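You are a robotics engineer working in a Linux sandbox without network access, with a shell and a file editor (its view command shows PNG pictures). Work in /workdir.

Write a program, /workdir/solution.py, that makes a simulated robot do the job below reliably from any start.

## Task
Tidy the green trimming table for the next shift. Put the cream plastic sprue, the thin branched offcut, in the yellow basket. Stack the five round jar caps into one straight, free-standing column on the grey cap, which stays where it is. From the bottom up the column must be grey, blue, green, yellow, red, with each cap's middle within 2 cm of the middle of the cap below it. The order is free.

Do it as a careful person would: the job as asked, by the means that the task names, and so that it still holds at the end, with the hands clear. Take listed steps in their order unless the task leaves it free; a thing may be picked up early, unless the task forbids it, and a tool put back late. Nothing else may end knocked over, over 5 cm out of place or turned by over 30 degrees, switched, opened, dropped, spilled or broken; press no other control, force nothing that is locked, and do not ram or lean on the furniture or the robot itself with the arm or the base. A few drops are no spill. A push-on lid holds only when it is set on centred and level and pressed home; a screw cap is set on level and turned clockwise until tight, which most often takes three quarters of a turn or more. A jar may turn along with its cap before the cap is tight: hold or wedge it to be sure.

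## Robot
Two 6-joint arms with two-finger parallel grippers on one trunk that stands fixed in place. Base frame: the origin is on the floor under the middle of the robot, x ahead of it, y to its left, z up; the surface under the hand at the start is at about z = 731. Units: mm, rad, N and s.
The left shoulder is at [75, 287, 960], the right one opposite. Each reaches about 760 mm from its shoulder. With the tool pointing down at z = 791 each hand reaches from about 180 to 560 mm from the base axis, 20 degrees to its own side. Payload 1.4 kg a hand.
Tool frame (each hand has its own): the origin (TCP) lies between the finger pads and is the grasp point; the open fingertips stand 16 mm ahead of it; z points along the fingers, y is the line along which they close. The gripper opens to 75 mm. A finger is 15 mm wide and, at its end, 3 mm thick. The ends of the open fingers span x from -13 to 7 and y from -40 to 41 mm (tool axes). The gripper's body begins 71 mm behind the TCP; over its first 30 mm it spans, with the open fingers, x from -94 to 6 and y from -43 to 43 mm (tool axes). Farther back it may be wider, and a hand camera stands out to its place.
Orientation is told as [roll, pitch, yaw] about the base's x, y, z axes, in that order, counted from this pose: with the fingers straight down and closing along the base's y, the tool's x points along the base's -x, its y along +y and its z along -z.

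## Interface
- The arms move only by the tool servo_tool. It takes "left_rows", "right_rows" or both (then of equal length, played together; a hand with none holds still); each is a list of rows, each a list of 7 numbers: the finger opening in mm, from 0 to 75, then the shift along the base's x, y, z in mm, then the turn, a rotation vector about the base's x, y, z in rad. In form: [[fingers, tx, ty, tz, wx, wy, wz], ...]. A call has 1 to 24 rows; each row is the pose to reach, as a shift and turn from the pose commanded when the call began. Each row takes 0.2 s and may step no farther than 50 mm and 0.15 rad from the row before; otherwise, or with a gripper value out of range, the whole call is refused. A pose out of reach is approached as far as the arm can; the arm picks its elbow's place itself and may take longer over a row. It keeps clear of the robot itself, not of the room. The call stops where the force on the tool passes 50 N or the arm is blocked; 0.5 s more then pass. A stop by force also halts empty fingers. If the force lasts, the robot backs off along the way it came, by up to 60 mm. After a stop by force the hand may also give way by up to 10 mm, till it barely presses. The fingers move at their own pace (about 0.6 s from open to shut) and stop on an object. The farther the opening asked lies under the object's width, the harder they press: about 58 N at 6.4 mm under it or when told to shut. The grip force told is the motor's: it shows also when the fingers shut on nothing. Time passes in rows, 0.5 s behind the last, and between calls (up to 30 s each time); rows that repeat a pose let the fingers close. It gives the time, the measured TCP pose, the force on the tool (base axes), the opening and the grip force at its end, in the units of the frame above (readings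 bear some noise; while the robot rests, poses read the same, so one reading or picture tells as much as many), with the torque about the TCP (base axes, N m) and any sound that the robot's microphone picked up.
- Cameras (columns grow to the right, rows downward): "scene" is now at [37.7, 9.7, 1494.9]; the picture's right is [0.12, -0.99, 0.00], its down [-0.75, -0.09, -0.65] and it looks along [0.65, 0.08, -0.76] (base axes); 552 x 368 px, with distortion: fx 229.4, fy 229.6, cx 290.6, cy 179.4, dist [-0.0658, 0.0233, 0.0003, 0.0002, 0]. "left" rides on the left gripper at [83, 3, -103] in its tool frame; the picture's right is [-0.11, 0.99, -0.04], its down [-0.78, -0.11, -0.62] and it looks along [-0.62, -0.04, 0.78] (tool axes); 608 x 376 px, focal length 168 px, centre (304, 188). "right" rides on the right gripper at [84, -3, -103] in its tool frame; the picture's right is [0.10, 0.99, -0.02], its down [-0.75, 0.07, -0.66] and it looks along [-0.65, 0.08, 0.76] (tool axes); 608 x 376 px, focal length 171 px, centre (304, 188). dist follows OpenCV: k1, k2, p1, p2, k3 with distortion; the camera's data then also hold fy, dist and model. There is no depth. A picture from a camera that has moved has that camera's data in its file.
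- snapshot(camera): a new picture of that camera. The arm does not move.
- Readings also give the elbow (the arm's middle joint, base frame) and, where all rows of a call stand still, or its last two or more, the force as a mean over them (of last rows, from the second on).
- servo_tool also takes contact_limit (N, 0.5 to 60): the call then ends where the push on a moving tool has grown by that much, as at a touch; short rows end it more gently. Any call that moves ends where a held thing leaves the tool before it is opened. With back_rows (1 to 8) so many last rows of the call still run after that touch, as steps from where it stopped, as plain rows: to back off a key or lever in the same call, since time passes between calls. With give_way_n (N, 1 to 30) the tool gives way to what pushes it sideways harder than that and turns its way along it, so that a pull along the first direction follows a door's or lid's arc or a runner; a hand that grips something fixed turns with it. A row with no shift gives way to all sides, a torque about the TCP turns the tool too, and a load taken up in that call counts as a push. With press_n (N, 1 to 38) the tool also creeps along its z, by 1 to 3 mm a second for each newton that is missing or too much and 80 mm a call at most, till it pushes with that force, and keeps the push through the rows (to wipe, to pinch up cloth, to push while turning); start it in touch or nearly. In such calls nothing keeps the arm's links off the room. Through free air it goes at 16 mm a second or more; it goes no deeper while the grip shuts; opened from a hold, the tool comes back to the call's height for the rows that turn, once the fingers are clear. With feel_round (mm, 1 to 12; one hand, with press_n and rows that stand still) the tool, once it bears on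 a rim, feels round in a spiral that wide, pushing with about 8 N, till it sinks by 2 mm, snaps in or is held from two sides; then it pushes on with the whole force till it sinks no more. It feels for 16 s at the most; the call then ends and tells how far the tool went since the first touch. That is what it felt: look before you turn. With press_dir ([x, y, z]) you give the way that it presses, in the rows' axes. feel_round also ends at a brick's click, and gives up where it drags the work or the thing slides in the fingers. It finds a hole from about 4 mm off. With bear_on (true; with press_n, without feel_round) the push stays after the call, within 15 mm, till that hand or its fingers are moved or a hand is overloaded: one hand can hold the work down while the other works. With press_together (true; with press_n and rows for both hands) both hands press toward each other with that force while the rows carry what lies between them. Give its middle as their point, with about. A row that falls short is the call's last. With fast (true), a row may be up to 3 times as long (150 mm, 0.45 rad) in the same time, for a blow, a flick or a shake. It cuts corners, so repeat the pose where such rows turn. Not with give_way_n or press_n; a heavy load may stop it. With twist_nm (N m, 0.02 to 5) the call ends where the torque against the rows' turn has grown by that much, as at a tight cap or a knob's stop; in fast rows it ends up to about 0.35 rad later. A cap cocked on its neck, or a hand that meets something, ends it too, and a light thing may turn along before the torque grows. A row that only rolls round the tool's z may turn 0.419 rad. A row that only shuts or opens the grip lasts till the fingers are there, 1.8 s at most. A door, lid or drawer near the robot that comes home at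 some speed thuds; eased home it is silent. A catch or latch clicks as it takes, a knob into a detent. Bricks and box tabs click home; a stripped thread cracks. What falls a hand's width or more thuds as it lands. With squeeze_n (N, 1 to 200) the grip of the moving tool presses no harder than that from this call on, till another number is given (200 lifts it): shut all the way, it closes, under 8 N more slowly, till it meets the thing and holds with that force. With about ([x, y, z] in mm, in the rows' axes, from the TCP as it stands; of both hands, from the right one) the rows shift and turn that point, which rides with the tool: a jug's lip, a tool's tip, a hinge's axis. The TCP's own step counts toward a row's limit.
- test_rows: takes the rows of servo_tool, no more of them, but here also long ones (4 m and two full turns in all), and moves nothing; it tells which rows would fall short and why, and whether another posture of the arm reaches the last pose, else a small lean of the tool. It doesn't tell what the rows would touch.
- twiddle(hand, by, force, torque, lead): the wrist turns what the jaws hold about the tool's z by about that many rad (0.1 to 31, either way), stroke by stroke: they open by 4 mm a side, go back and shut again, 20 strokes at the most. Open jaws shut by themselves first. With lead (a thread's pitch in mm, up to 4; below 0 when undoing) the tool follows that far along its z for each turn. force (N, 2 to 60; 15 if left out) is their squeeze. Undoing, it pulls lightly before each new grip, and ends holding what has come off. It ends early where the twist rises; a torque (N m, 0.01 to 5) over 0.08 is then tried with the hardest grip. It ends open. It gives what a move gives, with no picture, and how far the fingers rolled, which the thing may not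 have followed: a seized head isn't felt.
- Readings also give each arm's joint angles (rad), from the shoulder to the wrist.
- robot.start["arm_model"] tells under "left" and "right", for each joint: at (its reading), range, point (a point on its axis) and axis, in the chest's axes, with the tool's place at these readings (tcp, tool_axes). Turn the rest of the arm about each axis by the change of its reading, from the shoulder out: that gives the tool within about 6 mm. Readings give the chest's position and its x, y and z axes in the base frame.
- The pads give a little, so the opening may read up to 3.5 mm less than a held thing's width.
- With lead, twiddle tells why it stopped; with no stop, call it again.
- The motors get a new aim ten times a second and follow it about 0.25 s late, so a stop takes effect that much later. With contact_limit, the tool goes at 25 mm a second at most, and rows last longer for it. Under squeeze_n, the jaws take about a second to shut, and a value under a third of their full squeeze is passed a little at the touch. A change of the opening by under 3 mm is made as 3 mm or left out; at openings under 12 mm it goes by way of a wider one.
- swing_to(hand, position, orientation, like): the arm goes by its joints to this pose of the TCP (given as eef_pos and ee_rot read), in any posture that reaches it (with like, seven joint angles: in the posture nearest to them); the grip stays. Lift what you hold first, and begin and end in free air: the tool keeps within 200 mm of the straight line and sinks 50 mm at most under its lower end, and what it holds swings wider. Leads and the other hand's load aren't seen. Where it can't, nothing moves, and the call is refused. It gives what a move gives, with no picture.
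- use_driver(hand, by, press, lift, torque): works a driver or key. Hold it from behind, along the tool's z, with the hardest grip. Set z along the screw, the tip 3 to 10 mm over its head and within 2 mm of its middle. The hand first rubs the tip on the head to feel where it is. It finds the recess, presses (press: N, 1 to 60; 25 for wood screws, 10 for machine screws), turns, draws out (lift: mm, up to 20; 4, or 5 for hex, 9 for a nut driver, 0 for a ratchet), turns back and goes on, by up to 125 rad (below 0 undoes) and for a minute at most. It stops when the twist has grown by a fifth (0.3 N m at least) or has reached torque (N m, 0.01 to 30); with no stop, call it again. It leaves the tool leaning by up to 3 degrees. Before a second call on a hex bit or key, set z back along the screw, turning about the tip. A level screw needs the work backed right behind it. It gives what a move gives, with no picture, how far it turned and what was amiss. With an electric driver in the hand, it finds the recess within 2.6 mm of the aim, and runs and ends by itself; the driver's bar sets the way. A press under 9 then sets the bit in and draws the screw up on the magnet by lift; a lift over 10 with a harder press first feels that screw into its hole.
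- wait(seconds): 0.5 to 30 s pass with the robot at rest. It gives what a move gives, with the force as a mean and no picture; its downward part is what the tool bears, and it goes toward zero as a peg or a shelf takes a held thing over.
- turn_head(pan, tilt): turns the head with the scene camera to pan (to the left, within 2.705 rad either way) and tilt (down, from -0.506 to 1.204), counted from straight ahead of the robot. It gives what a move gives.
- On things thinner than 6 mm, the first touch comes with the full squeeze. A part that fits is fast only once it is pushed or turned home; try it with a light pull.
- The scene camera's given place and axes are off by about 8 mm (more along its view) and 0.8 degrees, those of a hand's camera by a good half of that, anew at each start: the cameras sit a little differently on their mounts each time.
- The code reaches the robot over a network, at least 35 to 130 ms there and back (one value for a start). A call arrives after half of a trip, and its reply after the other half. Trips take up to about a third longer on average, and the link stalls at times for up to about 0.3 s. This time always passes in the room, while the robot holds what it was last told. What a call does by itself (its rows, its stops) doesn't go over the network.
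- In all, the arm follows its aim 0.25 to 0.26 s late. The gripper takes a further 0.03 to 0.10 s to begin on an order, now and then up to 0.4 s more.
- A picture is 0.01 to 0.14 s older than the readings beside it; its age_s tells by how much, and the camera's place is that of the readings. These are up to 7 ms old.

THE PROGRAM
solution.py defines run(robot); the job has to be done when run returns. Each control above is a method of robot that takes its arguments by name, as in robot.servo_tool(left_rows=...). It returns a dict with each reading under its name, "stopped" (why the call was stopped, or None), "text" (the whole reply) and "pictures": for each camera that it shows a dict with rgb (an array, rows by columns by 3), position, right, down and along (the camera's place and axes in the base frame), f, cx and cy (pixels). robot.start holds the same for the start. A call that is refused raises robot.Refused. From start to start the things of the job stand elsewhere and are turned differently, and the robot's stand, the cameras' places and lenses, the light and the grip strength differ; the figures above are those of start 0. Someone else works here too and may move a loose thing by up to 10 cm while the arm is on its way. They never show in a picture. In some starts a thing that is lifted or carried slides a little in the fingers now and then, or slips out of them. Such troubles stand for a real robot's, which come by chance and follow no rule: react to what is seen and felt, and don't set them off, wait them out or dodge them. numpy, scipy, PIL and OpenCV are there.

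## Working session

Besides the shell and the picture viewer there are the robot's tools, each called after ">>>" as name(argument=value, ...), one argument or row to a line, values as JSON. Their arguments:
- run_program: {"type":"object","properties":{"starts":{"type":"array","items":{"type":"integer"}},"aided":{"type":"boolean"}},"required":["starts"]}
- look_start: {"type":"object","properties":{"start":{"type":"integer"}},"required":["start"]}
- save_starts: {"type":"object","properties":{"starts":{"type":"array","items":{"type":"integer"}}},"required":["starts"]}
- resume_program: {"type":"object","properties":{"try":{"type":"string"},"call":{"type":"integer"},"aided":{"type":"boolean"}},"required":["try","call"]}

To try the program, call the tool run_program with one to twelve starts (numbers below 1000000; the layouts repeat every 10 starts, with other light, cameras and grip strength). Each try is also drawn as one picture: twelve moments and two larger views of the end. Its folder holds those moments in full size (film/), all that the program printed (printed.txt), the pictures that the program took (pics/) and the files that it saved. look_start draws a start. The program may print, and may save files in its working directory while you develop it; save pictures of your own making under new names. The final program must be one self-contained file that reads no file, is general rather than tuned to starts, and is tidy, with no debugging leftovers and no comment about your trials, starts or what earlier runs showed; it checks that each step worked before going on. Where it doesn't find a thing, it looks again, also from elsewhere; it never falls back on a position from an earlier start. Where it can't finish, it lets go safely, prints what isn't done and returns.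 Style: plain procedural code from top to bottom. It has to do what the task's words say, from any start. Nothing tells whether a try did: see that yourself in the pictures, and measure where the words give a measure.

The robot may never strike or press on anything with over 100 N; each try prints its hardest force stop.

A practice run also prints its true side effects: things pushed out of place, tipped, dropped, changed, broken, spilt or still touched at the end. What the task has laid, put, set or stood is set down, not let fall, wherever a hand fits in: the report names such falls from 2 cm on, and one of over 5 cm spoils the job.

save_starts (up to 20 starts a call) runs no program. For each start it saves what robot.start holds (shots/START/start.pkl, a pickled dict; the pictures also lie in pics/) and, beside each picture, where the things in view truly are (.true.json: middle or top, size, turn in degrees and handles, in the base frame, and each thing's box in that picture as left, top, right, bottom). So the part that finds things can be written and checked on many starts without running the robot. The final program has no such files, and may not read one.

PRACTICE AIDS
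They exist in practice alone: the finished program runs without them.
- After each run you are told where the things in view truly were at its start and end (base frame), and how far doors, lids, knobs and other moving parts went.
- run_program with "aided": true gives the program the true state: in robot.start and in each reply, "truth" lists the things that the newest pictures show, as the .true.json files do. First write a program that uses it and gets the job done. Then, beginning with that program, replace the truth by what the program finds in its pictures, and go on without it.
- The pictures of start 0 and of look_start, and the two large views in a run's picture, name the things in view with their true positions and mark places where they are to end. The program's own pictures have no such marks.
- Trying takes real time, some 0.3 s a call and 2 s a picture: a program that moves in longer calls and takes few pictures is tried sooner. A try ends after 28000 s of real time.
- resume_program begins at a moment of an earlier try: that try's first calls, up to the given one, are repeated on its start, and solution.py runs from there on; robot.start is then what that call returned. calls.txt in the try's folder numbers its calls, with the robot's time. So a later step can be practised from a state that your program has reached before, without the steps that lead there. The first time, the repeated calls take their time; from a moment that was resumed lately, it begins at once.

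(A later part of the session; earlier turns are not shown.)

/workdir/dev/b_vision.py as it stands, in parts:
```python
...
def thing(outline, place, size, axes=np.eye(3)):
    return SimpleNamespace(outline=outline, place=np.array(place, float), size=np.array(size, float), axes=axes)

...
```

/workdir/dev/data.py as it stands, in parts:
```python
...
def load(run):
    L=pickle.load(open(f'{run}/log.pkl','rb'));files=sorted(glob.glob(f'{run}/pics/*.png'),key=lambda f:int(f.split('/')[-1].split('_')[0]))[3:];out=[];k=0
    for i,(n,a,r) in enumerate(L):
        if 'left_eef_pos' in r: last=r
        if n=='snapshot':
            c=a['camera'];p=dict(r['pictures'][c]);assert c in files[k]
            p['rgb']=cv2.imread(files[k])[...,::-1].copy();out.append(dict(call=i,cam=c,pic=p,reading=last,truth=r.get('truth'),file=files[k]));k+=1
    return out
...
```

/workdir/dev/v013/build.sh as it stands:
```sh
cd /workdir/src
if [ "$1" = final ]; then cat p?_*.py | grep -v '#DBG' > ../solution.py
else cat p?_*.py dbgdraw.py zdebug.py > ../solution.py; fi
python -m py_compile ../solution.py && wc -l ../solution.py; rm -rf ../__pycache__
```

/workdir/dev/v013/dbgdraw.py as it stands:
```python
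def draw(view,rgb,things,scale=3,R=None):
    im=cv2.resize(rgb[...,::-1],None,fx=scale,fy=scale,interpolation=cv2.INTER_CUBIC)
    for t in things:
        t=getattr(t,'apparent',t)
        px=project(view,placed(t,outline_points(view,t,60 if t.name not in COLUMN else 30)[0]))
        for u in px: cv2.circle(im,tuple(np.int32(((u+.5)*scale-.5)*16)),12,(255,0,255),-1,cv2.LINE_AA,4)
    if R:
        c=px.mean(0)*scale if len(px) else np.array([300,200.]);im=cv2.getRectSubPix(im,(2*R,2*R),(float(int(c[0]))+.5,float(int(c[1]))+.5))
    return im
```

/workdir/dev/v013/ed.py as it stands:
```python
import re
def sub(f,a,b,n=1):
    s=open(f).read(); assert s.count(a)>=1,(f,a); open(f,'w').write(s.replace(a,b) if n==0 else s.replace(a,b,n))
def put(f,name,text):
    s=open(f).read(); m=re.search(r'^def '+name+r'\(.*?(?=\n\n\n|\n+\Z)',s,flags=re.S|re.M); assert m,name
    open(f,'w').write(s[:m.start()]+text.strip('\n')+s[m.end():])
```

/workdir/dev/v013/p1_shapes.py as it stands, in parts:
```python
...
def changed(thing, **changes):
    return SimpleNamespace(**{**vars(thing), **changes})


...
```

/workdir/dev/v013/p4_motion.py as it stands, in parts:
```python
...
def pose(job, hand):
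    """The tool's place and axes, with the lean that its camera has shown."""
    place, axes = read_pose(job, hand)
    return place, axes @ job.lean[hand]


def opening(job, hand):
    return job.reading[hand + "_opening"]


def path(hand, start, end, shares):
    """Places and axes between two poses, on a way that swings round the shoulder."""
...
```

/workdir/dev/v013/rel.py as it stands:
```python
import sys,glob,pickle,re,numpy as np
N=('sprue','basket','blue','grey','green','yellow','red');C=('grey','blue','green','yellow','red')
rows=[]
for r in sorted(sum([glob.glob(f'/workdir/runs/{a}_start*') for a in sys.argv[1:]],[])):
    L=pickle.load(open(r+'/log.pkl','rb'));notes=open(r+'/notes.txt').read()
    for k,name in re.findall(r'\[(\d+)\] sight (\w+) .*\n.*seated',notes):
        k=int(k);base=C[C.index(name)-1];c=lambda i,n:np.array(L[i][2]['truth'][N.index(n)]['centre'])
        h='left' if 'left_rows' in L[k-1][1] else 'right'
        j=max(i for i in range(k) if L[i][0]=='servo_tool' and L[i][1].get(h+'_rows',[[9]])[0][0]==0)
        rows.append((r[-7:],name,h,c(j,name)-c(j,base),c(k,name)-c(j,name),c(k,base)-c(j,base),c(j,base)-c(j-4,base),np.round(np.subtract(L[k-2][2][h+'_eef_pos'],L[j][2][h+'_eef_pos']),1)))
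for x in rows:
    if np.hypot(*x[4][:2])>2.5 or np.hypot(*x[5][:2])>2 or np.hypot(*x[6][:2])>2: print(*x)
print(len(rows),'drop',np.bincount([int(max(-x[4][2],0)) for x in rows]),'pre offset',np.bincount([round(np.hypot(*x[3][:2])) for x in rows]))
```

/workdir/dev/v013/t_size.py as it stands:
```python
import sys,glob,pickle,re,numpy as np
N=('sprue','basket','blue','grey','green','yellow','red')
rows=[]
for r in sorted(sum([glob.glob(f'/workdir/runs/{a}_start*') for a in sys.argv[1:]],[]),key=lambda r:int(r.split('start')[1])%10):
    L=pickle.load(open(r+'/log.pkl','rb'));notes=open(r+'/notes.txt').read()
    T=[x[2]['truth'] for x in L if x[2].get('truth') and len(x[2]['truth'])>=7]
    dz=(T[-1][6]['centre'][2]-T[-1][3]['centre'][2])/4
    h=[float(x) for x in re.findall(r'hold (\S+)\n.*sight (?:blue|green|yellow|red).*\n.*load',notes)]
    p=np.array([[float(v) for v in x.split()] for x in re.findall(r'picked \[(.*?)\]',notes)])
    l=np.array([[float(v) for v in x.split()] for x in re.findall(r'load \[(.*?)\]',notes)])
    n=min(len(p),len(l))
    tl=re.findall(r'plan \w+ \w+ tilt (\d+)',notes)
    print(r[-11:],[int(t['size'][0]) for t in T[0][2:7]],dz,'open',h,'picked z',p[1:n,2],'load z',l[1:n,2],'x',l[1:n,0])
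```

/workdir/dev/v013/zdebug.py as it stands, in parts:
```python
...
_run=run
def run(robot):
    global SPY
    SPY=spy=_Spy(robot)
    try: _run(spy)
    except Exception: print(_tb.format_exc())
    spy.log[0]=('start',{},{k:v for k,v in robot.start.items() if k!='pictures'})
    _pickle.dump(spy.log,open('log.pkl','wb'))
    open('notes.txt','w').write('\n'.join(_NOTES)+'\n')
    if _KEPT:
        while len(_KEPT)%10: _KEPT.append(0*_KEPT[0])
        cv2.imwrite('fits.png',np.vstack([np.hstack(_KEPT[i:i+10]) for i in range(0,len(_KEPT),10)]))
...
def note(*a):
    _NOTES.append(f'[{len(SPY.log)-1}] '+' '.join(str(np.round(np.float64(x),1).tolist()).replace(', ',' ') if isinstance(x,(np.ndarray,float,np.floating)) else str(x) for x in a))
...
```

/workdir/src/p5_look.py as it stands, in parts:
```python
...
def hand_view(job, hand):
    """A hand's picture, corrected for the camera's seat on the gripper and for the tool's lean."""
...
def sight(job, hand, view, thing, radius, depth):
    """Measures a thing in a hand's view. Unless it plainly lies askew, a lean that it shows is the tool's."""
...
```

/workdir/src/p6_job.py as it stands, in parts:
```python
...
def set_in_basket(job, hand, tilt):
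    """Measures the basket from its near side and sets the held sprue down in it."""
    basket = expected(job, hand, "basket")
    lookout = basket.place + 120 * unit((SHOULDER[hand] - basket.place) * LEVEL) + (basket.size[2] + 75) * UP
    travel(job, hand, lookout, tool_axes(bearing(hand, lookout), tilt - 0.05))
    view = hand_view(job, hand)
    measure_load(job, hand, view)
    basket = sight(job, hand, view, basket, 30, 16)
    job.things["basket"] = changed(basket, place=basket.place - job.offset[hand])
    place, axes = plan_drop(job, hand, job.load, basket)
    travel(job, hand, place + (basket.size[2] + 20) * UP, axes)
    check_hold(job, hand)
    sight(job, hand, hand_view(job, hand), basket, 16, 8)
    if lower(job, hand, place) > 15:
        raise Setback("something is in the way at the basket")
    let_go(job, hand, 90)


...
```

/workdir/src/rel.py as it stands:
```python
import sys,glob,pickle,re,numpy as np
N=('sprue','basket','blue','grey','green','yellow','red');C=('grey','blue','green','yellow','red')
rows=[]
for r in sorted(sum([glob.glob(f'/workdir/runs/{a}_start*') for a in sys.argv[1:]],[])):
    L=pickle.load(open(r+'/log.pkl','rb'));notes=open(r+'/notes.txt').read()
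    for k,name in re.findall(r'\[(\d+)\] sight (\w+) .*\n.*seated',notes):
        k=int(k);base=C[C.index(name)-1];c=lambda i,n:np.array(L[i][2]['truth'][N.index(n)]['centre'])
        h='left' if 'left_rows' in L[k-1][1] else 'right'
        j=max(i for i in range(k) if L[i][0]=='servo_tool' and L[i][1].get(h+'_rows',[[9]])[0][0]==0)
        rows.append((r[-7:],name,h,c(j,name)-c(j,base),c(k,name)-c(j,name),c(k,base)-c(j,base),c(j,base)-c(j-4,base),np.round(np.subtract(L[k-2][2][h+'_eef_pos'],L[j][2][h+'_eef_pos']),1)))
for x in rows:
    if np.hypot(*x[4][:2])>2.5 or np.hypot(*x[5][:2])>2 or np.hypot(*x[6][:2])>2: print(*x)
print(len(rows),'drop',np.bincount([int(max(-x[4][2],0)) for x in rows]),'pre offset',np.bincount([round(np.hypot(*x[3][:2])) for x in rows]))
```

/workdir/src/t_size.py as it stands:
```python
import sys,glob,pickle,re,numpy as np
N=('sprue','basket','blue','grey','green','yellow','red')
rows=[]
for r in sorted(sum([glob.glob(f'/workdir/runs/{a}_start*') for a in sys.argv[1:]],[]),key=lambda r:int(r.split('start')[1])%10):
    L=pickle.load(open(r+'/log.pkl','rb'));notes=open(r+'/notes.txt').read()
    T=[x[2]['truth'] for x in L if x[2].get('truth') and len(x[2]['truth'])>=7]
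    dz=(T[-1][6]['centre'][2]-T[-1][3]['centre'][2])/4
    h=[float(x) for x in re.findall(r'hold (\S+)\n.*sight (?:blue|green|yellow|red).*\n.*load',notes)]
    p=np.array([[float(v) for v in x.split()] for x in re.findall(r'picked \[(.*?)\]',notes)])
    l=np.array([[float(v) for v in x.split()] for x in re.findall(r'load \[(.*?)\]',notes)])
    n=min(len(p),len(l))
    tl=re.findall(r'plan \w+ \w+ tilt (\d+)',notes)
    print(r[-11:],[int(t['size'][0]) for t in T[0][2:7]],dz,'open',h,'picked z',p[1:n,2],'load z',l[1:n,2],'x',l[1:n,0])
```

```bash
cd /workdir/src && python res.py 014; python rel.py 014; python t_size.py 014 | cut -c1-150; grep -h "sight basket\|drop\|SETB" /workdir/runs/014_start52/notes.txt; echo; grep -h "sight basket" /workdir/runs/01[34]_start*/notes.txt | awk '{print $NF}' | tr '\n' ' '; cat > worker.py <<'E'
import sys,glob,pickle,numpy as np
N=('sprue','basket','blue','grey','green','yellow','red')
for r in sorted(sum([glob.glob(f'/workdir/runs/{a}_start*') for a in sys.argv[1:]],[])):
    L=pickle.load(open(r+'/log.pkl','rb'));prev={}
    for i,(n,a,x) in enumerate(L):
        if 'left_eef_pos' in x: last=x
        T=x.get('truth')
        if T and [t['name'] for t in T[:7]]==['sprue','runner basket']+['jar closure']*5:
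            for nm,t in zip(N,T):
                c=np.array(t['centre']);d=min(np.linalg.norm(c-last[h+'_eef_pos']) for h in ('left','right'))
                if nm in prev and np.linalg.norm(c-prev[nm])>8 and abs(c-prev[nm])[2]<2 and d>45 and min(last['left_opening'],last['right_opening'])>60: print(r[-11:],i,nm,(c-prev[nm]),round(d),last['time'])
                prev[nm]=c
E
echo; python worker.py 009 010 012 013 014
```

```text
014_start38 offs [2 1 1 4] dz [16 17 16 17] tot 5 grey 1 bask 0 spr [-13  19  -2] seat 2 2 2 3 | gap 28 inside 30 fall 0 [145] SETBACK the left hand does not see the yellow cap wher 
014_start40 offs [1 0 1 2] dz [18 17 17 18] tot 0 grey 0 bask 0 spr [-27 -10  -4] seat 2 2 1 2 | gap 18 inside 27 fall 13  
014_start46 offs [0 3 1 1] dz [17 18 18 18] tot 4 grey 0 bask 0 spr [-33  32  -4] seat 1 2 2 0 | gap 21 inside 29 fall 11  
014_start48 offs [3 2 1 3] dz [16 17 16 17] tot 0 grey 1 bask 0 spr [-4 15 -2] seat 3 2 1 2 | gap 23 inside 31 fall 1 [10] SETBACK the left hand does not see the blue cap where i 
014_start49 offs [1 3 1 4] dz [18 17 17 18] tot 8 grey 1 bask 0 spr [ 16 -36  -4] seat 0 1 1 1 | gap 21 inside 34 fall 7 [202] SETBACK the left hand does not see the red cap where i 
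014_start52 offs [3 2 1 4] dz [18 18 18 18] tot 9 grey 0 bask 1 spr [-33 -17   0] seat 1 1 1 1 | gap 22 inside 21 fall 16 gap 22 inside 23 fall 22 gap 22 inside 19 fall 23 [41] SETBACK the left hand does not see the basket where it  [87] SETBACK the left hand does not see the basket where it  
014_start55 offs [3 1 1 3] dz [17 17 17 17] tot 5 grey 0 bask 0 spr [-30 -25  -3] seat 2 1 2 0 | gap 25 inside 27 fall 1  
014_start57 offs [1 2 1 4] dz [17 17 18 17] tot 2 grey 0 bask 0 spr [-22 -19  -1] seat 1 1 1 1 | gap 21 inside 25 fall 1  
32 drop [15 10  2  5] pre offset [ 3 13  7  5  4]
014_start40 [46, 46, 46, 46, 46] 17.5 open [45.2, 44.5, 45.2, 44.2] picked z [19.1 21.1 20.8 21.5] load z [19.3 19.3 21.  20.2] x [6.1 4.9 3.9 7.7]
014_start52 [45, 45, 45, 45, 45] 18.0 open [43.2, 43.4, 44.2, 43.9] picked z [29.  26.7 21.8 20.3 22.4 20.9] load z [26.8 24.1 22.1 20.4 23.6 19.3] x 
014_start55 [45, 45, 45, 45, 45] 17.0 open [43.4, 44.1, 43.0, 44.1] picked z [21.6 19.9 21.2 20. ] load z [18.9 19.6 20.7 19.4] x [4.6 3.  4.5 2.6]
014_start46 [46, 46, 46, 46, 46] 17.75 open [44.1, 43.3, 44.5, 44.5] picked z [21.  22.7 20.9 19.8] load z [20.8 28.7 20.8 17.8] x [4.  2.9 3.8 5.5]
014_start57 [45, 45, 45, 45, 45] 17.25 open [42.5, 43.1, 43.7, 43.4] picked z [22.2 21.  19.4 21.4] load z [16.5 21.8 19.2 20.9] x [8.  1.7 5.3 4.4]
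014_start38 [44, 44, 44, 44, 44] 16.5 open [43.2, 43.1, 42.7, 43.1] picked z [21.7 20.6 19.8 20.5] load z [17.4 19.3 18.2 19. ] x [6.4 4.8 3.4 4.5]
014_start48 [44, 44, 44, 44, 44] 16.5 open [42.0, 43.0, 43.0, 43.0] picked z [20.1 20.1 21.6 20.7] load z [12.9 22.1 21.8 20. ] x [11.3  5.5  6.1  3.2
014_start49 [46, 46, 46, 46, 46] 17.5 open [44.2, 44.8, 44.4, 44.8] picked z [20.3 22.  19.3 21.5] load z [21.6 24.6 19.7 22.7] x [6.  3.9 3.6 3.4]
[37] sight basket [780.3 119.3 765.6] off [-5.4 10.6 -1.6] lean [1.4 -0.8] q 53.5
[37] drop gap 22.0 inside 21.0 reach 11.5 fall 16.3 air 5.5 tilt 64.0 yaw 0.0 10 5174
[41] sight basket [782.0 112.3 768.6] off [-1.7 -5.1 0.0] lean [0.0 -0.0] q 0.0
[41] SETBACK the left hand does not see the basket where it was
[83] sight basket [783.1 119.1 765.4] off [-2.6 10.4 -1.9] lean [1.4 -0.7] q 49.9
[83] drop gap 22.0 inside 23.4 reach 9.3 fall 22.7 air 10.8 tilt 64.0 yaw 0.0 28 4358
[87] sight basket [781.1 112.5 768.4] off [-5.1 -5.1 0.0] lean [0.0 -0.0] q 0.0
[87] SETBACK the left hand does not see the basket where it was
[133] sight basket [781.6 118.5 765.7] off [-4.2 9.7 -1.5] lean [1.2 -0.7] q 49.8
[133] drop gap 22.0 inside 19.6 reach 10.8 fall 23.0 air 11.4 tilt 64.0 yaw 0.0 37 3764
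[137] sight basket [777.1 116.6 771.1] off [-7.2 -0.4 2.9] lean [2.2 -1.0] q 39.0

50.6 52.9 51.0 56.2 52.9 41.6 45.1 54.2 48.2 30.1 50.1 68.7 55.2 39.6 48.4 26.5 52.1 52.8 65.3 67.8 40.1 35.9 46.2 41.8 53.5 40.4 42.2 35.4 43.8 60.2 53.6 49.8 49.1 53.1 53.5 0.0 49.9 0.0 49.8 39.0 63.1 57.6 36.3 38.0 
009_start13 58 blue [55. 22.  0.] 112 98.5
009_start13 60 blue [19.  8.  0.] 126 100.2
010_start18 11 blue [ 58. -25.   0.] 79 21.8
010_start22 9 red [36. 48.  0.] 82 20.1
010_start22 11 red [7. 8. 0.] 114 22.3
010_start23 126 green [26. 46.  0.] 97 218.6
010_start24 9 red [-22. -49.   0.] 80 19.1
010_start28 10 blue [-59. -37.   0.] 99 19.6
010_start28 11 blue [-14.  -8.   0.] 112 19.6
012_start23 65 blue [ 36. -39.   0.] 80 118.8
012_start23 66 blue [ 7. -8.  0.] 87 118.8
012_start32 9 red [-48. -62.   0.] 98 22.5
013_start29 112 green [-32.  43.   0.] 94 186.7
013_start34 62 blue [ 12. -64.   0.] 89 117.0
013_start42 105 green [59. -1.  0.] 87 175.1
014_start38 144 yellow [-11. -50.   0.] 75 230.0
014_start38 146 yellow [ -7. -29.   0.] 125 232.2
014_start48 9 blue [ 80. -30.   0.] 99 19.9
014_start49 201 red [31. 48.  0.] 81 324.7
```

```bash
cd /workdir/src && cat > held.py <<'E'
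import sys,pickle,re,numpy as np
from scipy.spatial.transform import Rotation as Rot
N=('sprue','basket','blue','grey','green','yellow','red')
r='/workdir/runs/'+sys.argv[1];k=N.index(sys.argv[2])
L=pickle.load(open(r+'/log.pkl','rb'))
for i,(n,a,x) in enumerate(L):
    if n!='servo_tool': continue
    h='left' if 'left_rows' in a else 'right';p=np.array(x[h+'_eef_pos']);R=Rot.from_euler('xyz',x[h+'_ee_rot']).as_matrix()@np.diag([-1,1,-1])
    if a[h+'_rows'][0][0]!=0 or len(x.get('truth') or [])<7: continue
    t=x['truth'][k];c=np.array(t['centre'])
    if np.linalg.norm(c-p)<45: print(i,x['time'],p.round(),(c-p).round(),((c-p)@R).round(),'tilt',t['tilt'],t['yaw'],'open',x[h+'_opening'],x[h+'_finger_force'],np.round(x[h+'_ee_rot'],2))
E
python held.py 014_start46 green; grep -v lower /workdir/runs/014_start46/notes.txt | sed -n '/plan green/,/seated/p'
```

```text
116 191.9 [404.  20. 775.] [  9.   8. -24.] [ 9. 13. 22.] tilt 0 -145.0 open 44.1 16.9 [-0.03 -0.46 -0.7 ]
117 193.5 [398.  24. 795.] [  9.   9. -26.] [10. 13. 23.] tilt 2 -145.0 open 44.1 16.4 [-0.03 -0.43 -0.7 ]
118 195.2 [399.  25. 823.] [  9.   8. -26.] [10. 13. 24.] tilt 2 -145.0 open 44.1 16.5 [-0.03 -0.43 -0.7 ]
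119 197.2 [458.  86. 891.] [  8.   5. -29.] [ 8.  9. 28.] tilt 2 -137.0 open 43.3 16.0 [-0.03 -0.44 -0.48]
120 198.5 [464.  84. 876.] [  8.   5. -29.] [ 8.  9. 28.] tilt 0 -137.0 open 43.3 16.5 [-0.03 -0.47 -0.48]
122 199.7 [469. 106. 862.] [  9.   5. -28.] [ 8.  9. 28.] tilt 0 -136.0 open 43.3 16.5 [-0.02 -0.46 -0.48]
124 201.3 [461. 111. 844.] [  8.   5. -29.] [ 8.  9. 28.] tilt 1 -136.0 open 43.3 16.7 [-0.02 -0.45 -0.48]
125 202.6 [460. 113. 837.] [  8.   4. -28.] [ 8.  8. 27.] tilt 0 -136.0 open 43.3 16.1 [-0.02 -0.46 -0.48]
126 203.8 [461. 114. 833.] [  8.   4. -28.] [ 8.  9. 27.] tilt 0 -136.0 open 43.3 16.1 [-0.02 -0.47 -0.48]
127 204.8 [459. 114. 827.] [  9.   4. -28.] [ 7.  9. 28.] tilt 0 -136.0 open 43.3 16.5 [-0.02 -0.47 -0.48]
128 205.8 [460. 114. 825.] [  8.   4. -28.] [ 8.  9. 27.] tilt 0 -136.0 open 43.3 16.6 [-0.02 -0.47 -0.48]
129 206.8 [460. 114. 823.] [  8.   4. -29.] [ 8.  9. 28.] tilt 0 -136.0 open 43.3 16.3 [-0.02 -0.47 -0.48]
130 207.8 [459. 114. 820.] [  8.   5. -28.] [ 8.  9. 27.] tilt 0 -136.0 open 43.3 16.6 [-0.02 -0.47 -0.48]
131 208.8 [459. 114. 818.] [  9.   4. -28.] [ 7.  8. 28.] tilt 0 -136.0 open 43.3 16.0 [-0.02 -0.47 -0.48]
132 209.8 [459. 114. 817.] [  8.   5. -28.] [ 8.  9. 27.] tilt 0 -136.0 open 43.3 16.4 [-0.02 -0.47 -0.48]
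133 210.8 [459. 114. 815.] [  8.   4. -28.] [ 8.  8. 27.] tilt 0 -136.0 open 43.3 16.6 [-0.02 -0.47 -0.48]
174 268.3 [460. 113. 830.] [  8.   6. -44.] [16. 10. 41.] tilt 0 -136.0 open 44.5 16.7 [-0.02 -0.47 -0.47]
175 269.3 [460. 113. 826.] [  8.   6. -40.] [15. 10. 38.] tilt 0 -136.0 open 44.5 15.9 [-0.02 -0.47 -0.47]
176 270.3 [461. 112. 826.] [  7.   6. -40.] [15.  9. 37.] tilt 0 -136.0 open 44.5 15.9 [-0.02 -0.47 -0.47]
[100] plan green left tilt 20.0 100.0
[100] lift 6
[104] sight green [405.1 16.8 753.6] off [3.7 11.4 -1.7] lean [-0.2 0.1] q 62.8
[106] sight green [407.0 16.7 752.7] off [2.2 -0.3 -0.9] lean [-0.1 0.2] q 66.2
[116] picked [4.1 -0.0 22.7]
[117] hold 44.1
[117] lift 30
[120] hold 43.3
[121] sight blue [463.0 109.8 770.2] off [6.5 20.3 -2.5] lean [-0.3 0.0] q 80.4
[123] hold 43.3
[123] sight green [475.6 102.5 834.3] off [2.7 -1.9 -5.2] lean [0.2 0.3] q 65.9
[123] load [2.9 -0.5 28.7]
[123] sight blue [465.1 109.8 769.9] off [2.6 -0.0 -0.3] lean [0.0 -0.0] q 80.9
[133] hold 43.3
[136] sight green [464.8 111.6 787.0] off [-0.3 1.8 -0.2] lean [-0.4 -0.1] q 76.1
[136] seated [-0.7 1.8 17.1]
```

```bash
cd /workdir/src && cat > slides.py <<'E'
import sys,glob,pickle,re,numpy as np
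from scipy.spatial.transform import Rotation as Rot
N=('sprue','basket','blue','grey','green','yellow','red');cnt=0
for r in sorted(sum([glob.glob(f'/workdir/runs/{a}_start*') for a in sys.argv[1:]],[])):
    L=pickle.load(open(r+'/log.pkl','rb'));held=None
    for i,(n,a,x) in enumerate(L):
        if n!='servo_tool' or not x.get('truth'): continue
        h='left' if 'left_rows' in a else 'right';p=np.array(x[h+'_eef_pos']);R=Rot.from_euler('xyz',x[h+'_ee_rot']).as_matrix()
        if a[h+'_rows'][0][0]!=0: held=None;continue
        if [t['name'] for t in x['truth'][:7]]!=['sprue','runner basket']+['jar closure']*5: continue
        C=np.array([t['centre'] for t in x['truth'][:7]])
        if held is None: k=np.linalg.norm(C-p,axis=1).argmin();held=dict(k=k,i=i,t0=x['time']);cnt+=1
        k=held['k'];rel=(C[k]-p)@R;t=x['truth'][k]['tilt'];o=x[h+'_opening'];y=x['truth'][k]['yaw']-np.degrees(x[h+'_ee_rot'][2])
        if 'o' in held:
            dy=(y-held['y']+180)%360-180
            if abs(o-held['o'])>.35 or (k and (abs(dy)>4 or abs(t-held['t'])>3)): print(r[-11:],held['i'],i,N[k],'dt %.1f'%(x['time']-held['t0']),'rel',(rel-held['rel']).round(),'tilt',held['t'],t,'yaw %.0f'%dy,'open',held['o'],o,'move',np.round(a[h+'_rows'][-1][1:4]))
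        held.update(rel=rel,t=t,o=o,y=y)
print(cnt)
E
python slides.py 009 010 012 013 014
```

```text
009_start14 33 34 sprue dt 1.5 rel [-1.  1. -1.] tilt 0 2 yaw -0 open 5.9 5.5 move [ 0.  0. 32.]
009_start14 188 190 red dt 5.0 rel [ 3. -8.  1.] tilt 2 1 yaw -4 open 44.0 43.7 move [214. 180. 100.]
010_start18 195 197 yellow dt 4.2 rel [ 3. -3. -0.] tilt 2 1 yaw 5 open 42.9 42.2 move [184.  48.  79.]
010_start20 186 188 red dt 4.6 rel [-2.  3.  6.] tilt 2 1 yaw -3 open 45.0 44.6 move [ 84. 253.  99.]
010_start23 146 148 green dt 3.6 rel [ 4. -4. -1.] tilt 2 1 yaw -3 open 43.9 43.5 move [114.  73.  60.]
012_start37 129 139 green dt 11.5 rel [ 0. -0.  0.] tilt 0 0 yaw 0 open 43.2 42.8 move [-1.  1. -8.]
012_start37 171 172 yellow dt 1.6 rel [-1.  0. -2.] tilt 0 2 yaw 0 open 43.9 43.5 move [ 0.  0. 32.]
013_start47 210 213 red dt 6.1 rel [-1. -2. -3.] tilt 2 1 yaw 6 open 43.1 42.5 move [ 33. 202. 101.]
014_start46 116 119 green dt 5.3 rel [ 2. -4. -4.] tilt 2 2 yaw -5 open 44.1 43.3 move [59. 65. 66.]
232
```

```bash
cd /workdir/src && python - <<'E'
from ed import *
sub('p6_job.py','''    sight(job, hand, hand_view(job, hand), basket, 16, 8)
''','')
sub('build.sh','dbgdraw.py zdebug.py','dbgdraw.py zdebug.py zfaults.py zplan.py')
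sub('zdebug.py','''    try: _run(spy)''','''    _arm(robot)
    try: _run(spy)''')
E
cat > zfaults.py <<'E'
def _arm(robot):
    G=globals();todo=[list(f) for f in _PLAN.get(round(robot.start['pictures']['scene']['f']+robot.start['pictures']['left']['f'],1),[])]
    def take(*key):
        for f in todo:
            if tuple(f[:len(key)])==key: todo.remove(f);note('FAULT',*f);print('FAULT',*f);return f
    o={n:G[n] for n in ('travel','lower','head_view','plan_carry','best_grip','rest')}
    def slip(job,hand):
        w=opening(job,hand)+8
        job.reading=job.robot.servo_tool(**{hand+'_rows':[[w,0,0,0,0,0,0]]*3+[[0,0,0,0,0,0,0]]*6})
    def travel(job,hand,place,axes):
        f=job.load and take('slip',job.load.name)
        if f:
            p,a=path(hand,(job.aim[hand][0],pose(job,hand)[1]),(place,axes),np.array([f[2]]))
            o['travel'](job,hand,p[0],a[0]);slip(job,hand)
        o['travel'](job,hand,place,axes)
    def lower(job,hand,place):
        f=job.load and take('late',job.load.name)
        if f:
            o['lower'](job,hand,place+f[2]);slip(job,hand)
        f=job.load and take('off',job.load.name)
        return o['lower'](job,hand,place+(f[2] if f else 0))
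    def head_view(job,pan,tilt):
        v=o['head_view'](job,pan,tilt)
        if job.offset and any(f[0]=='blind' for f in todo): v=changed(v,lab=v.lab*0,edges=v.edges*0)
        return v
    def plan_carry(job,name,goals):
        return None if len(goals)==1 and job.offset and take('aside',name) else o['plan_carry'](job,name,goals)
    def best_grip(job,hand,thing,tilt):
        return None if thing.name=='sprue' and hand in job.offset and take('aside','sprue') else o['best_grip'](job,hand,thing,tilt)
    G.update(travel=travel,lower=lower,head_view=head_view,plan_carry=plan_carry,best_grip=best_grip)
E
cat > mkplan.py <<'E'
import pickle
def plan(d):
    out={}
    for s,f in d.items():
        P=pickle.load(open(f'/workdir/shots/{s}/start.pkl','rb'))['pictures']
        out[round(float(P['scene']['f']+P['left']['f']),1)]=f
    assert len(out)==len(d)
    open('/workdir/src/zplan.py','w').write(f'_PLAN={out!r}\n')
E
python - <<'E'
from mkplan import plan
plan({0:[('slip','blue',0.5),('slip','yellow',0.7),('late','red',(0,0,30))],
1:[('slip','sprue',0.5),('off','green',(0,12,0))],
3:[('late','sprue',(0,0,60)),('off','blue',(11,0,0)),('slip','green',1.0)],
4:[('blind',)],
5:[('aside','sprue'),('aside','blue'),('aside','red')],
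6:[('slip','sprue',1.0),('late','blue',(-24,0,15))],
7:[('late','yellow',(0,22,20)),('slip','red',0.9)],
8:[('off','green',(8,8,0)),('off','red',(-10,8,0))]})
E
sh build.sh
```

```text
1021 ../solution.py
```

>>> run_program(
  starts=[0,1,3,4,5,6,7,8],
  aided=true,
)

```text
start 0: the program ran to its end; ended at 594 s after 371 calls; force stops 0; side effects: none; picture: runs/015_start0/film.png
truly, at the start (base frame, mm): sprue middle [558.0, -78.0, 754.0], turned 54.0 degrees; runner basket middle [734.0, 93.0, 760.0], turned -153.0 degrees; jar closure middle [644.0, 265.0, 739.0], turned -88.0 degrees; jar closure middle [485.0, 84.0, 739.0], turned 20.0 degrees; jar closure middle [404.0, -54.0, 739.0], turned 145.0 degrees; jar closure middle [294.0, -106.0, 739.0], turned 61.0 degrees; jar closure middle [408.0, -180.0, 739.0], turned -119.0 degrees
truly, at the end (base frame, mm): sprue middle [705.0, 79.0, 756.0], turned 81.0 degrees; runner basket middle [734.0, 93.0, 760.0], turned -153.0 degrees; jar closure middle [484.0, 81.0, 756.0], turned -95.0 degrees; jar closure middle [486.0, 85.0, 739.0], turned 20.0 degrees; jar closure middle [485.0, 88.0, 774.0], turned 164.0 degrees; jar closure middle [471.0, 78.0, 791.0], turned 94.0 degrees; jar closure middle [469.0, 74.0, 808.0], turned -86.0 degrees; table two lamp switch middle [392.0, -631.0, 790.0], turned to 0.0 degrees (shut 0.0, open 90.0); first piece clipboard middle [509.0, -571.0, 1031.0], turned -134.0 degrees; work sheet clipboard middle [685.0, -388.0, 1031.0], turned -134.0 degrees
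truly, parts that move: table two lamp switch turns from 0 (shut) to 90 (open) degrees: 0 at the start, 0 to 0 on the way, 0 at the end
FAULT slip blue 0.5
Looking again: the blue cap has slipped out of the fingers
FAULT slip yellow 0.7
Looking again: the yellow cap has slipped out of the fingers
FAULT late red (0, 0, 30)
Looking again: something is in the way at the column

start 1: the program ran to its end; ended at 445 s after 286 calls; force stops 0; side effects: none; picture: runs/015_start1/film.png
truly, at the start (base frame, mm): sprue middle [523.0, -43.0, 745.0], turned 58.0 degrees; runner basket middle [749.0, 110.0, 749.0], turned 110.0 degrees; jar closure middle [533.0, 204.0, 729.0], turned 27.0 degrees; jar closure middle [539.0, 65.0, 729.0], turned -7.0 degrees; jar closure middle [419.0, -35.0, 729.0], turned 4.0 degrees; jar closure middle [358.0, -92.0, 729.0], turned -110.0 degrees; jar closure middle [343.0, -207.0, 729.0], turned -59.0 degrees; work sheet clipboard middle [666.0, -370.0, 1018.0], turned -133.0 degrees; first piece clipboard middle [495.0, -555.0, 1018.0], turned -133.0 degrees
truly, at the end (base frame, mm): sprue middle [744.0, 129.0, 748.0], turned 96.0 degrees; runner basket middle [749.0, 110.0, 749.0], turned 110.0 degrees; jar closure middle [537.0, 65.0, 746.0], turned 13.0 degrees; jar closure middle [539.0, 64.0, 729.0], turned -6.0 degrees; jar closure middle [534.0, 65.0, 763.0], turned 21.0 degrees; jar closure middle [534.0, 66.0, 780.0], turned -84.0 degrees; jar closure middle [533.0, 68.0, 797.0], turned -25.0 degrees; table two lamp switch middle [379.0, -618.0, 779.0], turned to 0.0 degrees (shut 0.0, open 90.0); first piece clipboard middle [495.0, -555.0, 1018.0], turned -133.0 degrees; work sheet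 clipboard middle [666.0, -370.0, 1018.0], turned -133.0 degrees
truly, parts that move: table two lamp switch turns from 0 (shut) to 90 (open) degrees: 0 at the start, 0 to 0 on the way, 0 at the end
FAULT slip sprue 0.5
Looking again: the sprue has slipped out of the fingers
FAULT off green (0, 12, 0)

start 3: the program ran to its end; ended at 487 s after 313 calls; force stops 0; side effects: closure tipped; sprue was dropped, not set down; sprue was let fall 6 cm into its place; picture: runs/015_start3/film.png
truly, at the start (base frame, mm): sprue middle [474.0, -56.0, 744.0], turned 61.0 degrees; runner basket middle [695.0, -11.0, 751.0], turned -33.0 degrees; jar closure middle [542.0, 157.0, 731.0], turned 75.0 degrees; jar closure middle [487.0, 95.0, 731.0], turned 72.0 degrees; jar closure middle [358.0, -21.0, 731.0], turned 161.0 degrees; jar closure middle [346.0, -96.0, 731.0], turned -21.0 degrees; jar closure middle [441.0, -209.0, 731.0], turned -49.0 degrees
truly, at the end (base frame, mm): sprue middle [648.0, 13.0, 747.0], turned 75.0 degrees; runner basket middle [696.0, -10.0, 751.0], turned -33.0 degrees; jar closure middle [485.0, 94.0, 748.0], turned 59.0 degrees; jar closure middle [487.0, 96.0, 731.0], turned 72.0 degrees; jar closure middle [484.0, 94.0, 765.0], turned 69.0 degrees; jar closure middle [486.0, 94.0, 782.0], turned 7.0 degrees; jar closure middle [486.0, 95.0, 799.0], turned -13.0 degrees; table two lamp switch middle [441.0, -647.0, 781.0], turned to 0.0 degrees (shut 0.0, open 90.0); first piece clipboard middle [550.0, -577.0, 1018.0], turned -129.0 degrees; work sheet clipboard middle [707.0, -382.0, 1018.0], turned -129.0 degrees
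truly, parts that move: table two lamp switch turns from 0 (shut) to 90 (open) degrees: 0 at the start, 0 to 0 on the way, 0 at the end
Looking again: the right hand does not see the red cap where it was
FAULT late sprue (0, 0, 60)
Looking again: the sprue has slipped out of the fingers
FAULT off blue (11, 0, 0)
FAULT slip green 1.0
Looking again: the green cap has slipped out of the fingers

start 4: the program ran to its end; ended at 775 s after 433 calls; force stops 0; side effects: none; picture: runs/015_start4/film.png
truly, at the start (base frame, mm): sprue middle [482.0, -199.0, 756.0], turned -84.0 degrees; runner basket middle [775.0, 137.0, 761.0], turned 20.0 degrees; jar closure middle [484.0, 189.0, 742.0], turned -70.0 degrees; jar closure middle [585.0, 90.0, 742.0], turned 147.0 degrees; jar closure middle [474.0, 40.0, 742.0], turned -143.0 degrees; jar closure middle [334.0, -23.0, 742.0], turned 116.0 degrees; jar closure middle [376.0, -99.0, 742.0], turned 53.0 degrees; table two lamp switch middle [426.0, -613.0, 792.0], turned to 0.0 degrees (shut 0.0, open 90.0); first piece clipboard middle [538.0, -546.0, 1030.0], turned -131.0 degrees
truly, at the end (base frame, mm): sprue middle [482.0, -199.0, 756.0], turned -84.0 degrees; runner basket middle [775.0, 137.0, 761.0], turned 20.0 degrees; jar closure middle [587.0, 91.0, 759.0], turned -81.0 degrees; jar closure middle [585.0, 90.0, 742.0], turned 147.0 degrees; jar closure middle [587.0, 90.0, 776.0], turned -135.0 degrees; jar closure middle [590.0, 90.0, 793.0], turned 137.0 degrees; jar closure middle [589.0, 91.0, 810.0], turned 85.0 degrees; table two lamp switch middle [426.0, -613.0, 792.0], turned to 0.0 degrees (shut 0.0, open 90.0); first piece clipboard middle [538.0, -546.0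, 1030.0], turned -131.0 degrees; work sheet clipboard middle [702.0, -356.0, 1030.0], turned -131.0 degrees
truly, parts that move: table two lamp switch turns from 0 (shut) to 90 (open) degrees: 0 at the start, 0 to 0 on the way, 0 at the end
Looking again: the basket is not to be seen
Looking again: the basket is not to be seen
Looking again: the basket is not to be seen
Looking again: the left hand does not see the red cap where it was
Looking again: the basket is not to be seen
Looking again: the basket is not to be seen
Looking again: the basket is not to be seen
Not done: the sprue is not in the basket.
Looking again: the basket is not to be seen
Looking again: the basket is not to be seen
Looking again: the basket is not to be seen
Looking again: the basket is not to be seen
Looking again: the red cap is not to be seen
Looking again: the red cap is not to be seen
Looking again: the red cap is not to be seen

start 5: the program ran to its end; ended at 534 s after 341 calls; force stops 0; side effects: none; picture: runs/015_start5/film.png
truly, at the start (base frame, mm): sprue middle [486.0, 7.0, 734.0], turned -91.0 degrees; runner basket middle [522.0, 247.0, 740.0], turned 45.0 degrees; jar closure middle [270.0, 1.0, 720.0], turned -175.0 degrees; jar closure middle [306.0, 86.0, 720.0], turned -26.0 degrees; jar closure middle [363.0, -24.0, 720.0], turned 37.0 degrees; jar closure middle [404.0, -253.0, 720.0], turned 112.0 degrees; jar closure middle [305.0, -122.0, 720.0], turned 2.0 degrees; work sheet clipboard middle [780.0, -189.0, 1005.0], turned -89.0 degrees
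truly, at the end (base frame, mm): sprue middle [498.0, 221.0, 737.0], turned -63.0 degrees; runner basket middle [522.0, 247.0, 740.0], turned 45.0 degrees; jar closure middle [305.0, 84.0, 737.0], turned -127.0 degrees; jar closure middle [306.0, 86.0, 720.0], turned -26.0 degrees; jar closure middle [306.0, 86.0, 754.0], turned 51.0 degrees; jar closure middle [308.0, 88.0, 771.0], turned 161.0 degrees; jar closure middle [308.0, 88.0, 788.0], turned 46.0 degrees
FAULT aside sprue
FAULT aside blue
FAULT aside red

start 6: the program ran to its end; ended at 855 s after 436 calls; force stops 0; side effects: closure tipped; closure on the floor; sprue was dropped, not set down; sprue was let fall 9 cm into its place; picture: runs/015_start6/film.png
truly, at the start (base frame, mm): sprue middle [458.0, -98.0, 765.0], turned -100.0 degrees; runner basket middle [731.0, 45.0, 772.0], turned -71.0 degrees; jar closure middle [583.0, 153.0, 751.0], turned -32.0 degrees; jar closure middle [470.0, 116.0, 751.0], turned -144.0 degrees; jar closure middle [413.0, 28.0, 751.0], turned -145.0 degrees; jar closure middle [347.0, -66.0, 751.0], turned -62.0 degrees; jar closure middle [437.0, -225.0, 751.0], turned -178.0 degrees
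truly, at the end (base frame, mm): sprue middle [517.0, 64.0, 756.0], turned -141.0 degrees; runner basket middle [731.0, 45.0, 772.0], turned -71.0 degrees; jar closure middle [472.0, 116.0, 751.0], turned -144.0 degrees; jar closure middle [413.0, 28.0, 751.0], turned -145.0 degrees; jar closure middle [347.0, -66.0, 751.0], turned -62.0 degrees; jar closure middle [437.0, -225.0, 751.0], turned -178.0 degrees; table two lamp switch middle [408.0, -633.0, 803.0], turned to -0.0 degrees (shut 0.0, open 90.0); first piece clipboard middle [522.0, -570.0, 1049.0], turned -132.0 degrees; work sheet clipboard middle [691.0, -385.0, 1049.0], turned -132.0 degrees
truly, parts that move: table two lamp switch turns from 0 (shut) to 90 (open) degrees: -0 at the start, -0 to -0 on the way, -0 at the end
FAULT slip sprue 1.0
Looking again: the sprue has slipped out of the fingers
Looking again: the fingers have missed the sprue
FAULT late blue (-24, 0, 15)
Looking again: the blue cap has slipped out of the fingers
Looking again: the blue cap is not to be seen
Looking again: the blue cap is not to be seen
Looking again: the blue cap is not to be seen
Looking again: the blue cap is not to be seen
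Looking again: the blue cap is not to be seen
Looking again: the blue cap is not to be seen
Looking again: the blue cap is not to be seen
Looking again: the blue cap is not to be seen
Looking again: the blue cap is not to be seen
Looking again: the blue cap is not to be seen
Looking again: the blue cap is not to be seen
Looking again: the blue cap is not to be seen
Looking again: the blue cap is not to be seen
Looking again: the blue cap is not to be seen
Looking again: the blue cap is not to be seen
Looking again: the blue cap is not to be seen
Looking again: the blue cap is not to be seen
Looking again: the blue cap is not to be seen
Looking again: the blue cap is not to be seen
Looking again: the blue cap is not to be seen
Looking again: the blue cap is not to be seen
Looking again: the blue cap is not to be seen
Not done: only 1 of the 5 caps are stacked.

start 7: the program ran to its end; ended at 809 s after 443 calls; force stops 0; side effects: closure tipped; picture: runs/015_start7/film.png
truly, at the start (base frame, mm): sprue middle [478.0, -283.0, 754.0], turned 125.0 degrees; runner basket middle [717.0, -58.0, 758.0], turned -134.0 degrees; jar closure middle [570.0, 99.0, 740.0], turned -160.0 degrees; jar closure middle [458.0, -2.0, 740.0], turned 90.0 degrees; jar closure middle [408.0, -84.0, 740.0], turned 169.0 degrees; jar closure middle [296.0, -233.0, 740.0], turned -37.0 degrees; jar closure middle [442.0, -193.0, 740.0], turned 172.0 degrees; work sheet clipboard middle [599.0, -493.0, 1030.0], turned -141.0 degrees; first piece clipboard middle [410.0, -648.0, 1031.0], turned -141.0 degrees
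truly, at the end (base frame, mm): sprue middle [688.0, -82.0, 757.0], turned 140.0 degrees; runner basket middle [717.0, -58.0, 758.0], turned -134.0 degrees; jar closure middle [456.0, -2.0, 757.0], turned -175.0 degrees; jar closure middle [458.0, -2.0, 740.0], turned 90.0 degrees; jar closure middle [456.0, -1.0, 774.0], turned -180.0 degrees; jar closure middle [461.0, 76.0, 754.0], turned -34.0 degrees; jar closure middle [442.0, -193.0, 740.0], turned 172.0 degrees; table two lamp switch middle [291.0, -693.0, 791.0], turned to 0.0 degrees (shut 0.0, open 90.0); first piece clipboard middle [410.0, -648.0, 1031.0], turned -141.0 degrees; work sheet clipboard middle [599.0, -493.0, 1030.0], turned -141.0 degrees
truly, parts that move: table two lamp switch turns from 0 (shut) to 90 (open) degrees: 0 at the start, 0 to 0 on the way, 0 at the end
FAULT late yellow (0, 22, 20)
Looking again: the yellow cap has slipped out of the fingers
Looking again: the yellow cap is not to be seen
Looking again: the yellow cap is not to be seen
Looking again: the yellow cap is not to be seen
Looking again: the yellow cap is not to be seen
Looking again: the yellow cap is not to be seen
Looking again: the yellow cap is not to be seen
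Looking again: the yellow cap is not to be seen
Looking again: the yellow cap is not to be seen
Looking again: the yellow cap is not to be seen
Looking again: the yellow cap is not to be seen
Looking again: the yellow cap is not to be seen
Looking again: the yellow cap is not to be seen
Looking again: the yellow cap is not to be seen
Looking again: the yellow cap is not to be seen
Looking again: the yellow cap is not to be seen
Looking again: the yellow cap is not to be seen
Looking again: the yellow cap is not to be seen
Looking again: the yellow cap is not to be seen
Looking again: the yellow cap is not to be seen
Looking again: the yellow cap is not to be seen
Not done: only 3 of the 5 caps are stacked.

start 8: the program ran to its end; ended at 433 s after 294 calls; force stops 0; side effects: none; picture: runs/015_start8/film.png
truly, at the start (base frame, mm): sprue middle [564.0, -86.0, 726.0], turned 150.0 degrees; runner basket middle [692.0, 63.0, 731.0], turned 156.0 degrees; jar closure middle [501.0, 178.0, 711.0], turned 76.0 degrees; jar closure middle [478.0, 30.0, 711.0], turned -39.0 degrees; jar closure middle [364.0, 59.0, 711.0], turned 46.0 degrees; jar closure middle [315.0, -15.0, 711.0], turned 103.0 degrees; jar closure middle [408.0, -189.0, 711.0], turned -108.0 degrees; work sheet clipboard middle [648.0, -347.0, 989.0], turned -129.0 degrees; first piece clipboard middle [494.0, -534.0, 989.0], turned -129.0 degrees
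truly, at the end (base frame, mm): sprue middle [672.0, 85.0, 729.0], turned 172.0 degrees; runner basket middle [692.0, 63.0, 731.0], turned 156.0 degrees; jar closure middle [478.0, 27.0, 727.0], turned 56.0 degrees; jar closure middle [478.0, 29.0, 711.0], turned -39.0 degrees; jar closure middle [479.0, 26.0, 744.0], turned 51.0 degrees; jar closure middle [479.0, 25.0, 760.0], turned 120.0 degrees; jar closure middle [477.0, 22.0, 777.0], turned -88.0 degrees; table two lamp switch middle [387.0, -601.0, 760.0], turned to 0.0 degrees (shut 0.0, open 90.0); first piece clipboard middle [494.0, -534.0, 989.0], turned -129.0 degrees; work sheet clipboard middle [648.0, -347.0, 989.0], turned -129.0 degrees
truly, parts that move: table two lamp switch turns from 0 (shut) to 90 (open) degrees: 0 at the start, 0 to 0 on the way, 0 at the end
FAULT off green (8, 8, 0)
FAULT off red (-10, 8, 0)
```

```bash
cd /workdir/runs && grep "sprue\|basket\|SETB\|FAULT" 015_start6/notes.txt | sed -n 8,42p | cut -c1-130; echo; grep -v "lower\|mount\|survey\|in basket\|lift" 015_start0/notes.txt | sed -n '/FAULT slip yellow/,$p' | cut -c1-120; echo; grep "survey" 015_start4/notes.txt | awk '$NF>0' | sed -n 15,32p
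```

```text
[16] sprue left 668.5 50.0 46.0
[19] sight sprue [447.8 -108.9 763.4] off [2.5 5.8 10.2] lean [-0.1 0.4] q 67.1
[21] sight sprue [449.7 -109.1 762.6] off [2.1 -0.8 -0.6] lean [-0.2 0.8] q 65.3
[35] FAULT slip sprue 1.0
[43] SETBACK the sprue has slipped out of the fingers
[46] survey basket [745.0 60.6 753.2] 230.6 q 69.2
[46] survey sprue [410.0 -422.6 753.2] 80.5 q 10.7
[46] in basket 0.0
[48] survey sprue [548.8 118.3 753.2] 84.7 q 13.2
[48] in basket 0.0
[50] survey sprue [418.2 -424.9 753.2] 81.0 q 12.7
[50] in basket 0.0
[53] survey sprue [543.1 105.8 753.2] 85.9 q 24.3
[53] sprue left 668.4 50.0 46.0
[55] sight sprue [510.3 59.4 770.9] off [-7.7 -14.5 17.7] lean [-0.0 0.0] q 25.2
[57] sight sprue [509.2 56.3 768.2] off [-1.0 -3.2 -2.7] lean [-0.3 -0.2] q 23.9
[72] SETBACK the fingers have missed the sprue
[78] survey basket [745.5 60.9 753.2] 229.6 q 66.1
[78] survey sprue [409.1 -421.6 753.2] 80.8 q 11.6
[78] in basket 0.0
[80] survey sprue [520.5 100.9 753.2] 84.2 q 13.6
[80] in basket 0.0
[82] survey sprue [420.5 -427.0 753.2] 80.4 q 10.9
[82] in basket 0.0
[85] survey sprue [542.7 108.3 753.2] 91.2 q 23.2
[85] in basket 0.1
[88] survey sprue [654.6 -13.3 753.2] 79.0 q 9.6
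[88] in basket 62.8
[90] survey basket [749.0 57.6 753.2] 224.8 q 64.5
[90] survey sprue [419.1 -434.7 753.2] 80.8 q 11.0
[90] in basket 0.0
[92] survey sprue [547.7 118.9 753.2] 81.8 q 12.9
[92] in basket 0.0
[94] survey sprue [428.4 -436.8 753.2] 81.1 q 13.1
[94] in basket 0.0

[180] FAULT slip yellow 0.7
[185] hold 0.0
[185] SETBACK the yellow cap has slipped out of the fingers
[188] column 3 3 5.6
[188] plan yellow right tilt 30.0 95.6
[190] sight yellow [443.8 36.6 737.6] off [-7.9 21.1 8.3] lean [-1.4 -0.5] q 69.6
[192] sight yellow [438.8 34.3 737.0] off [-1.1 -0.9 0.5] lean [-0.1 -1.6] q 71.7
[194] sight yellow [440.2 29.9 736.1] off [1.7 -1.6 -0.6] lean [-1.2 -1.1] q 71.2
[198] offset right [-12.9 12.9 6.7] lean [0.6 4.2 -0.2]
[200] column 3 3 5.4
[200] plan yellow right tilt 26.0 97.4
[202] sight yellow [437.7 30.7 736.7] off [-1.0 2.0 0.7] lean [-0.0 -0.4] q 65.2
[204] sight yellow [438.6 29.6 736.9] off [0.9 -0.5 0.4] lean [-0.1 0.0] q 66.2
[216] picked [6.0 0.4 21.8]
[217] hold 44.2
[220] hold 44.2
[221] sight green [479.6 95.4 775.6] off [-1.0 0.4 5.0] lean [-0.3 -0.1] q 59.4
[223] hold 44.2
[223] sight yellow [485.3 99.1 834.6] off [0.3 0.5 0.8] lean [2.1 1.6] q 59.0
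[223] load [5.2 0.2 21.3]
[223] sight green [479.0 96.0 775.3] off [-0.2 0.7 -0.3] lean [-0.2 -0.1] q 61.1
[234] hold 44.2
[237] sight yellow [480.3 97.1 792.2] off [1.5 1.2 -0.4] lean [-0.0 -0.1] q 65.0
[237] seated [1.5 1.1 16.9]
[243] column 4 4 6.2
[243] plan red right tilt 26.0 96.8
[245] sight red [407.4 -174.5 731.4] off [4.6 -4.7 -4.5] lean [0.3 0.3] q 82.2
[247] sight red [408.8 -175.6 732.7] off [0.9 -1.6 1.1] lean [0.4 0.4] q 82.9
[258] picked [5.5 0.4 21.7]
[259] hold 44.5
[262] hold 44.5
[263] sight yellow [479.5 97.1 792.7] off [-1.3 0.8 4.9] lean [-0.2 -0.2] q 76.3
[265] hold 44.5
[265] sight red [485.7 100.3 850.5] off [0.4 0.9 1.5] lean [2.2 1.9] q 60.0
[265] load [4.1 0.3 20.7]
[265] sight yellow [479.9 97.6 793.3] off [0.9 0.8 0.6] lean [-0.0 -0.1] q 73.4
[265] FAULT late red (0, 0, 30)
[284] SETBACK something is in the way at the column
[291] column 5 4 12.8
[291] aside red right [445.4 4.7 736.0] tilt 24.0 92.1
[293] sight red [472.7 83.4 805.8] off [3.6 2.0 0.6] lean [-0.2 -0.3] q 67.9
[295] sight red [472.6 83.4 806.9] off [0.3 0.4 1.3] lean [0.1 0.1] q 60.6
[307] picked [8.0 -0.3 20.6]
[308] hold 44.8
[311] hold 44.8
[322] hold 44.8
[328] column 4 4 10.2
[328] plan red right tilt 24.0 98.3
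[330] sight red [449.7 10.6 734.5] off [3.2 1.9 -1.5] lean [-0.0 -0.0] q 73.8
[332] sight red [450.3 10.9 735.0] off [0.6 0.3 0.6] lean [-0.0 -0.1] q 69.9
[344] picked [5.6 -0.3 20.4]
[345] hold 44.8
[348] hold 44.8
[349] sight yellow [465.6 86.2 792.3] off [-1.8 -0.6 4.4] lean [-0.1 -0.4] q 80.5
[351] hold 44.8
[351] sight red [472.1 89.7 849.7] off [-0.1 0.4 1.8] lean [2.5 1.2] q 59.1
[351] load [4.8 0.4 18.8]
[351] sight yellow [465.8 85.6 792.7] off [0.3 0.0 0.3] lean [0.0 -0.4] q 76.3
[362] hold 44.8
[365] sight red [463.9 82.5 808.5] off [-1.9 -2.6 -1.5] lean [0.2 0.2] q 69.2
[365] seated [-1.7 -2.3 15.8]
[371] column 5 5 18.3

[17] survey grey [140.0 -560.0 736.9] 45.5 q 1.0
[17] survey green [140.0 -560.0 736.9] 45.5 q 0.6
[21] survey grey [140.0 -560.0 736.9] 45.5 q 1.0
[21] survey green [140.0 -560.0 736.9] 45.5 q 0.6
[24] survey grey [577.5 136.0 736.9] 43.7 q 35.3
[24] survey blue [456.8 227.2 754.2] 41.9 q 83.8
[24] survey blue [469.0 227.6 736.9] 44.7 q 83.5
[24] survey green [469.6 78.6 736.9] 44.3 q 66.6
[24] survey yellow [335.9 6.9 736.9] 44.1 q 80.8
[24] survey red [382.8 -62.8 736.9] 42.9 q 79.1
[24] survey sprue [439.7 249.6 736.9] 90.5 q 8.1
[27] survey grey [571.1 97.1 736.9] 44.4 q 63.2
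[27] survey basket [735.7 183.4 736.9] 212.9 q 19.1
[27] survey sprue [478.4 -192.0 736.9] 79.3 q 56.7
[29] survey grey [140.0 -560.0 736.9] 45.5 q 1.0
[29] survey green [140.0 -560.0 736.9] 45.5 q 0.6
[33] survey grey [140.0 -560.0 736.9] 45.5 q 1.0
[33] survey green [140.0 -560.0 736.9] 45.5 q 0.6
```

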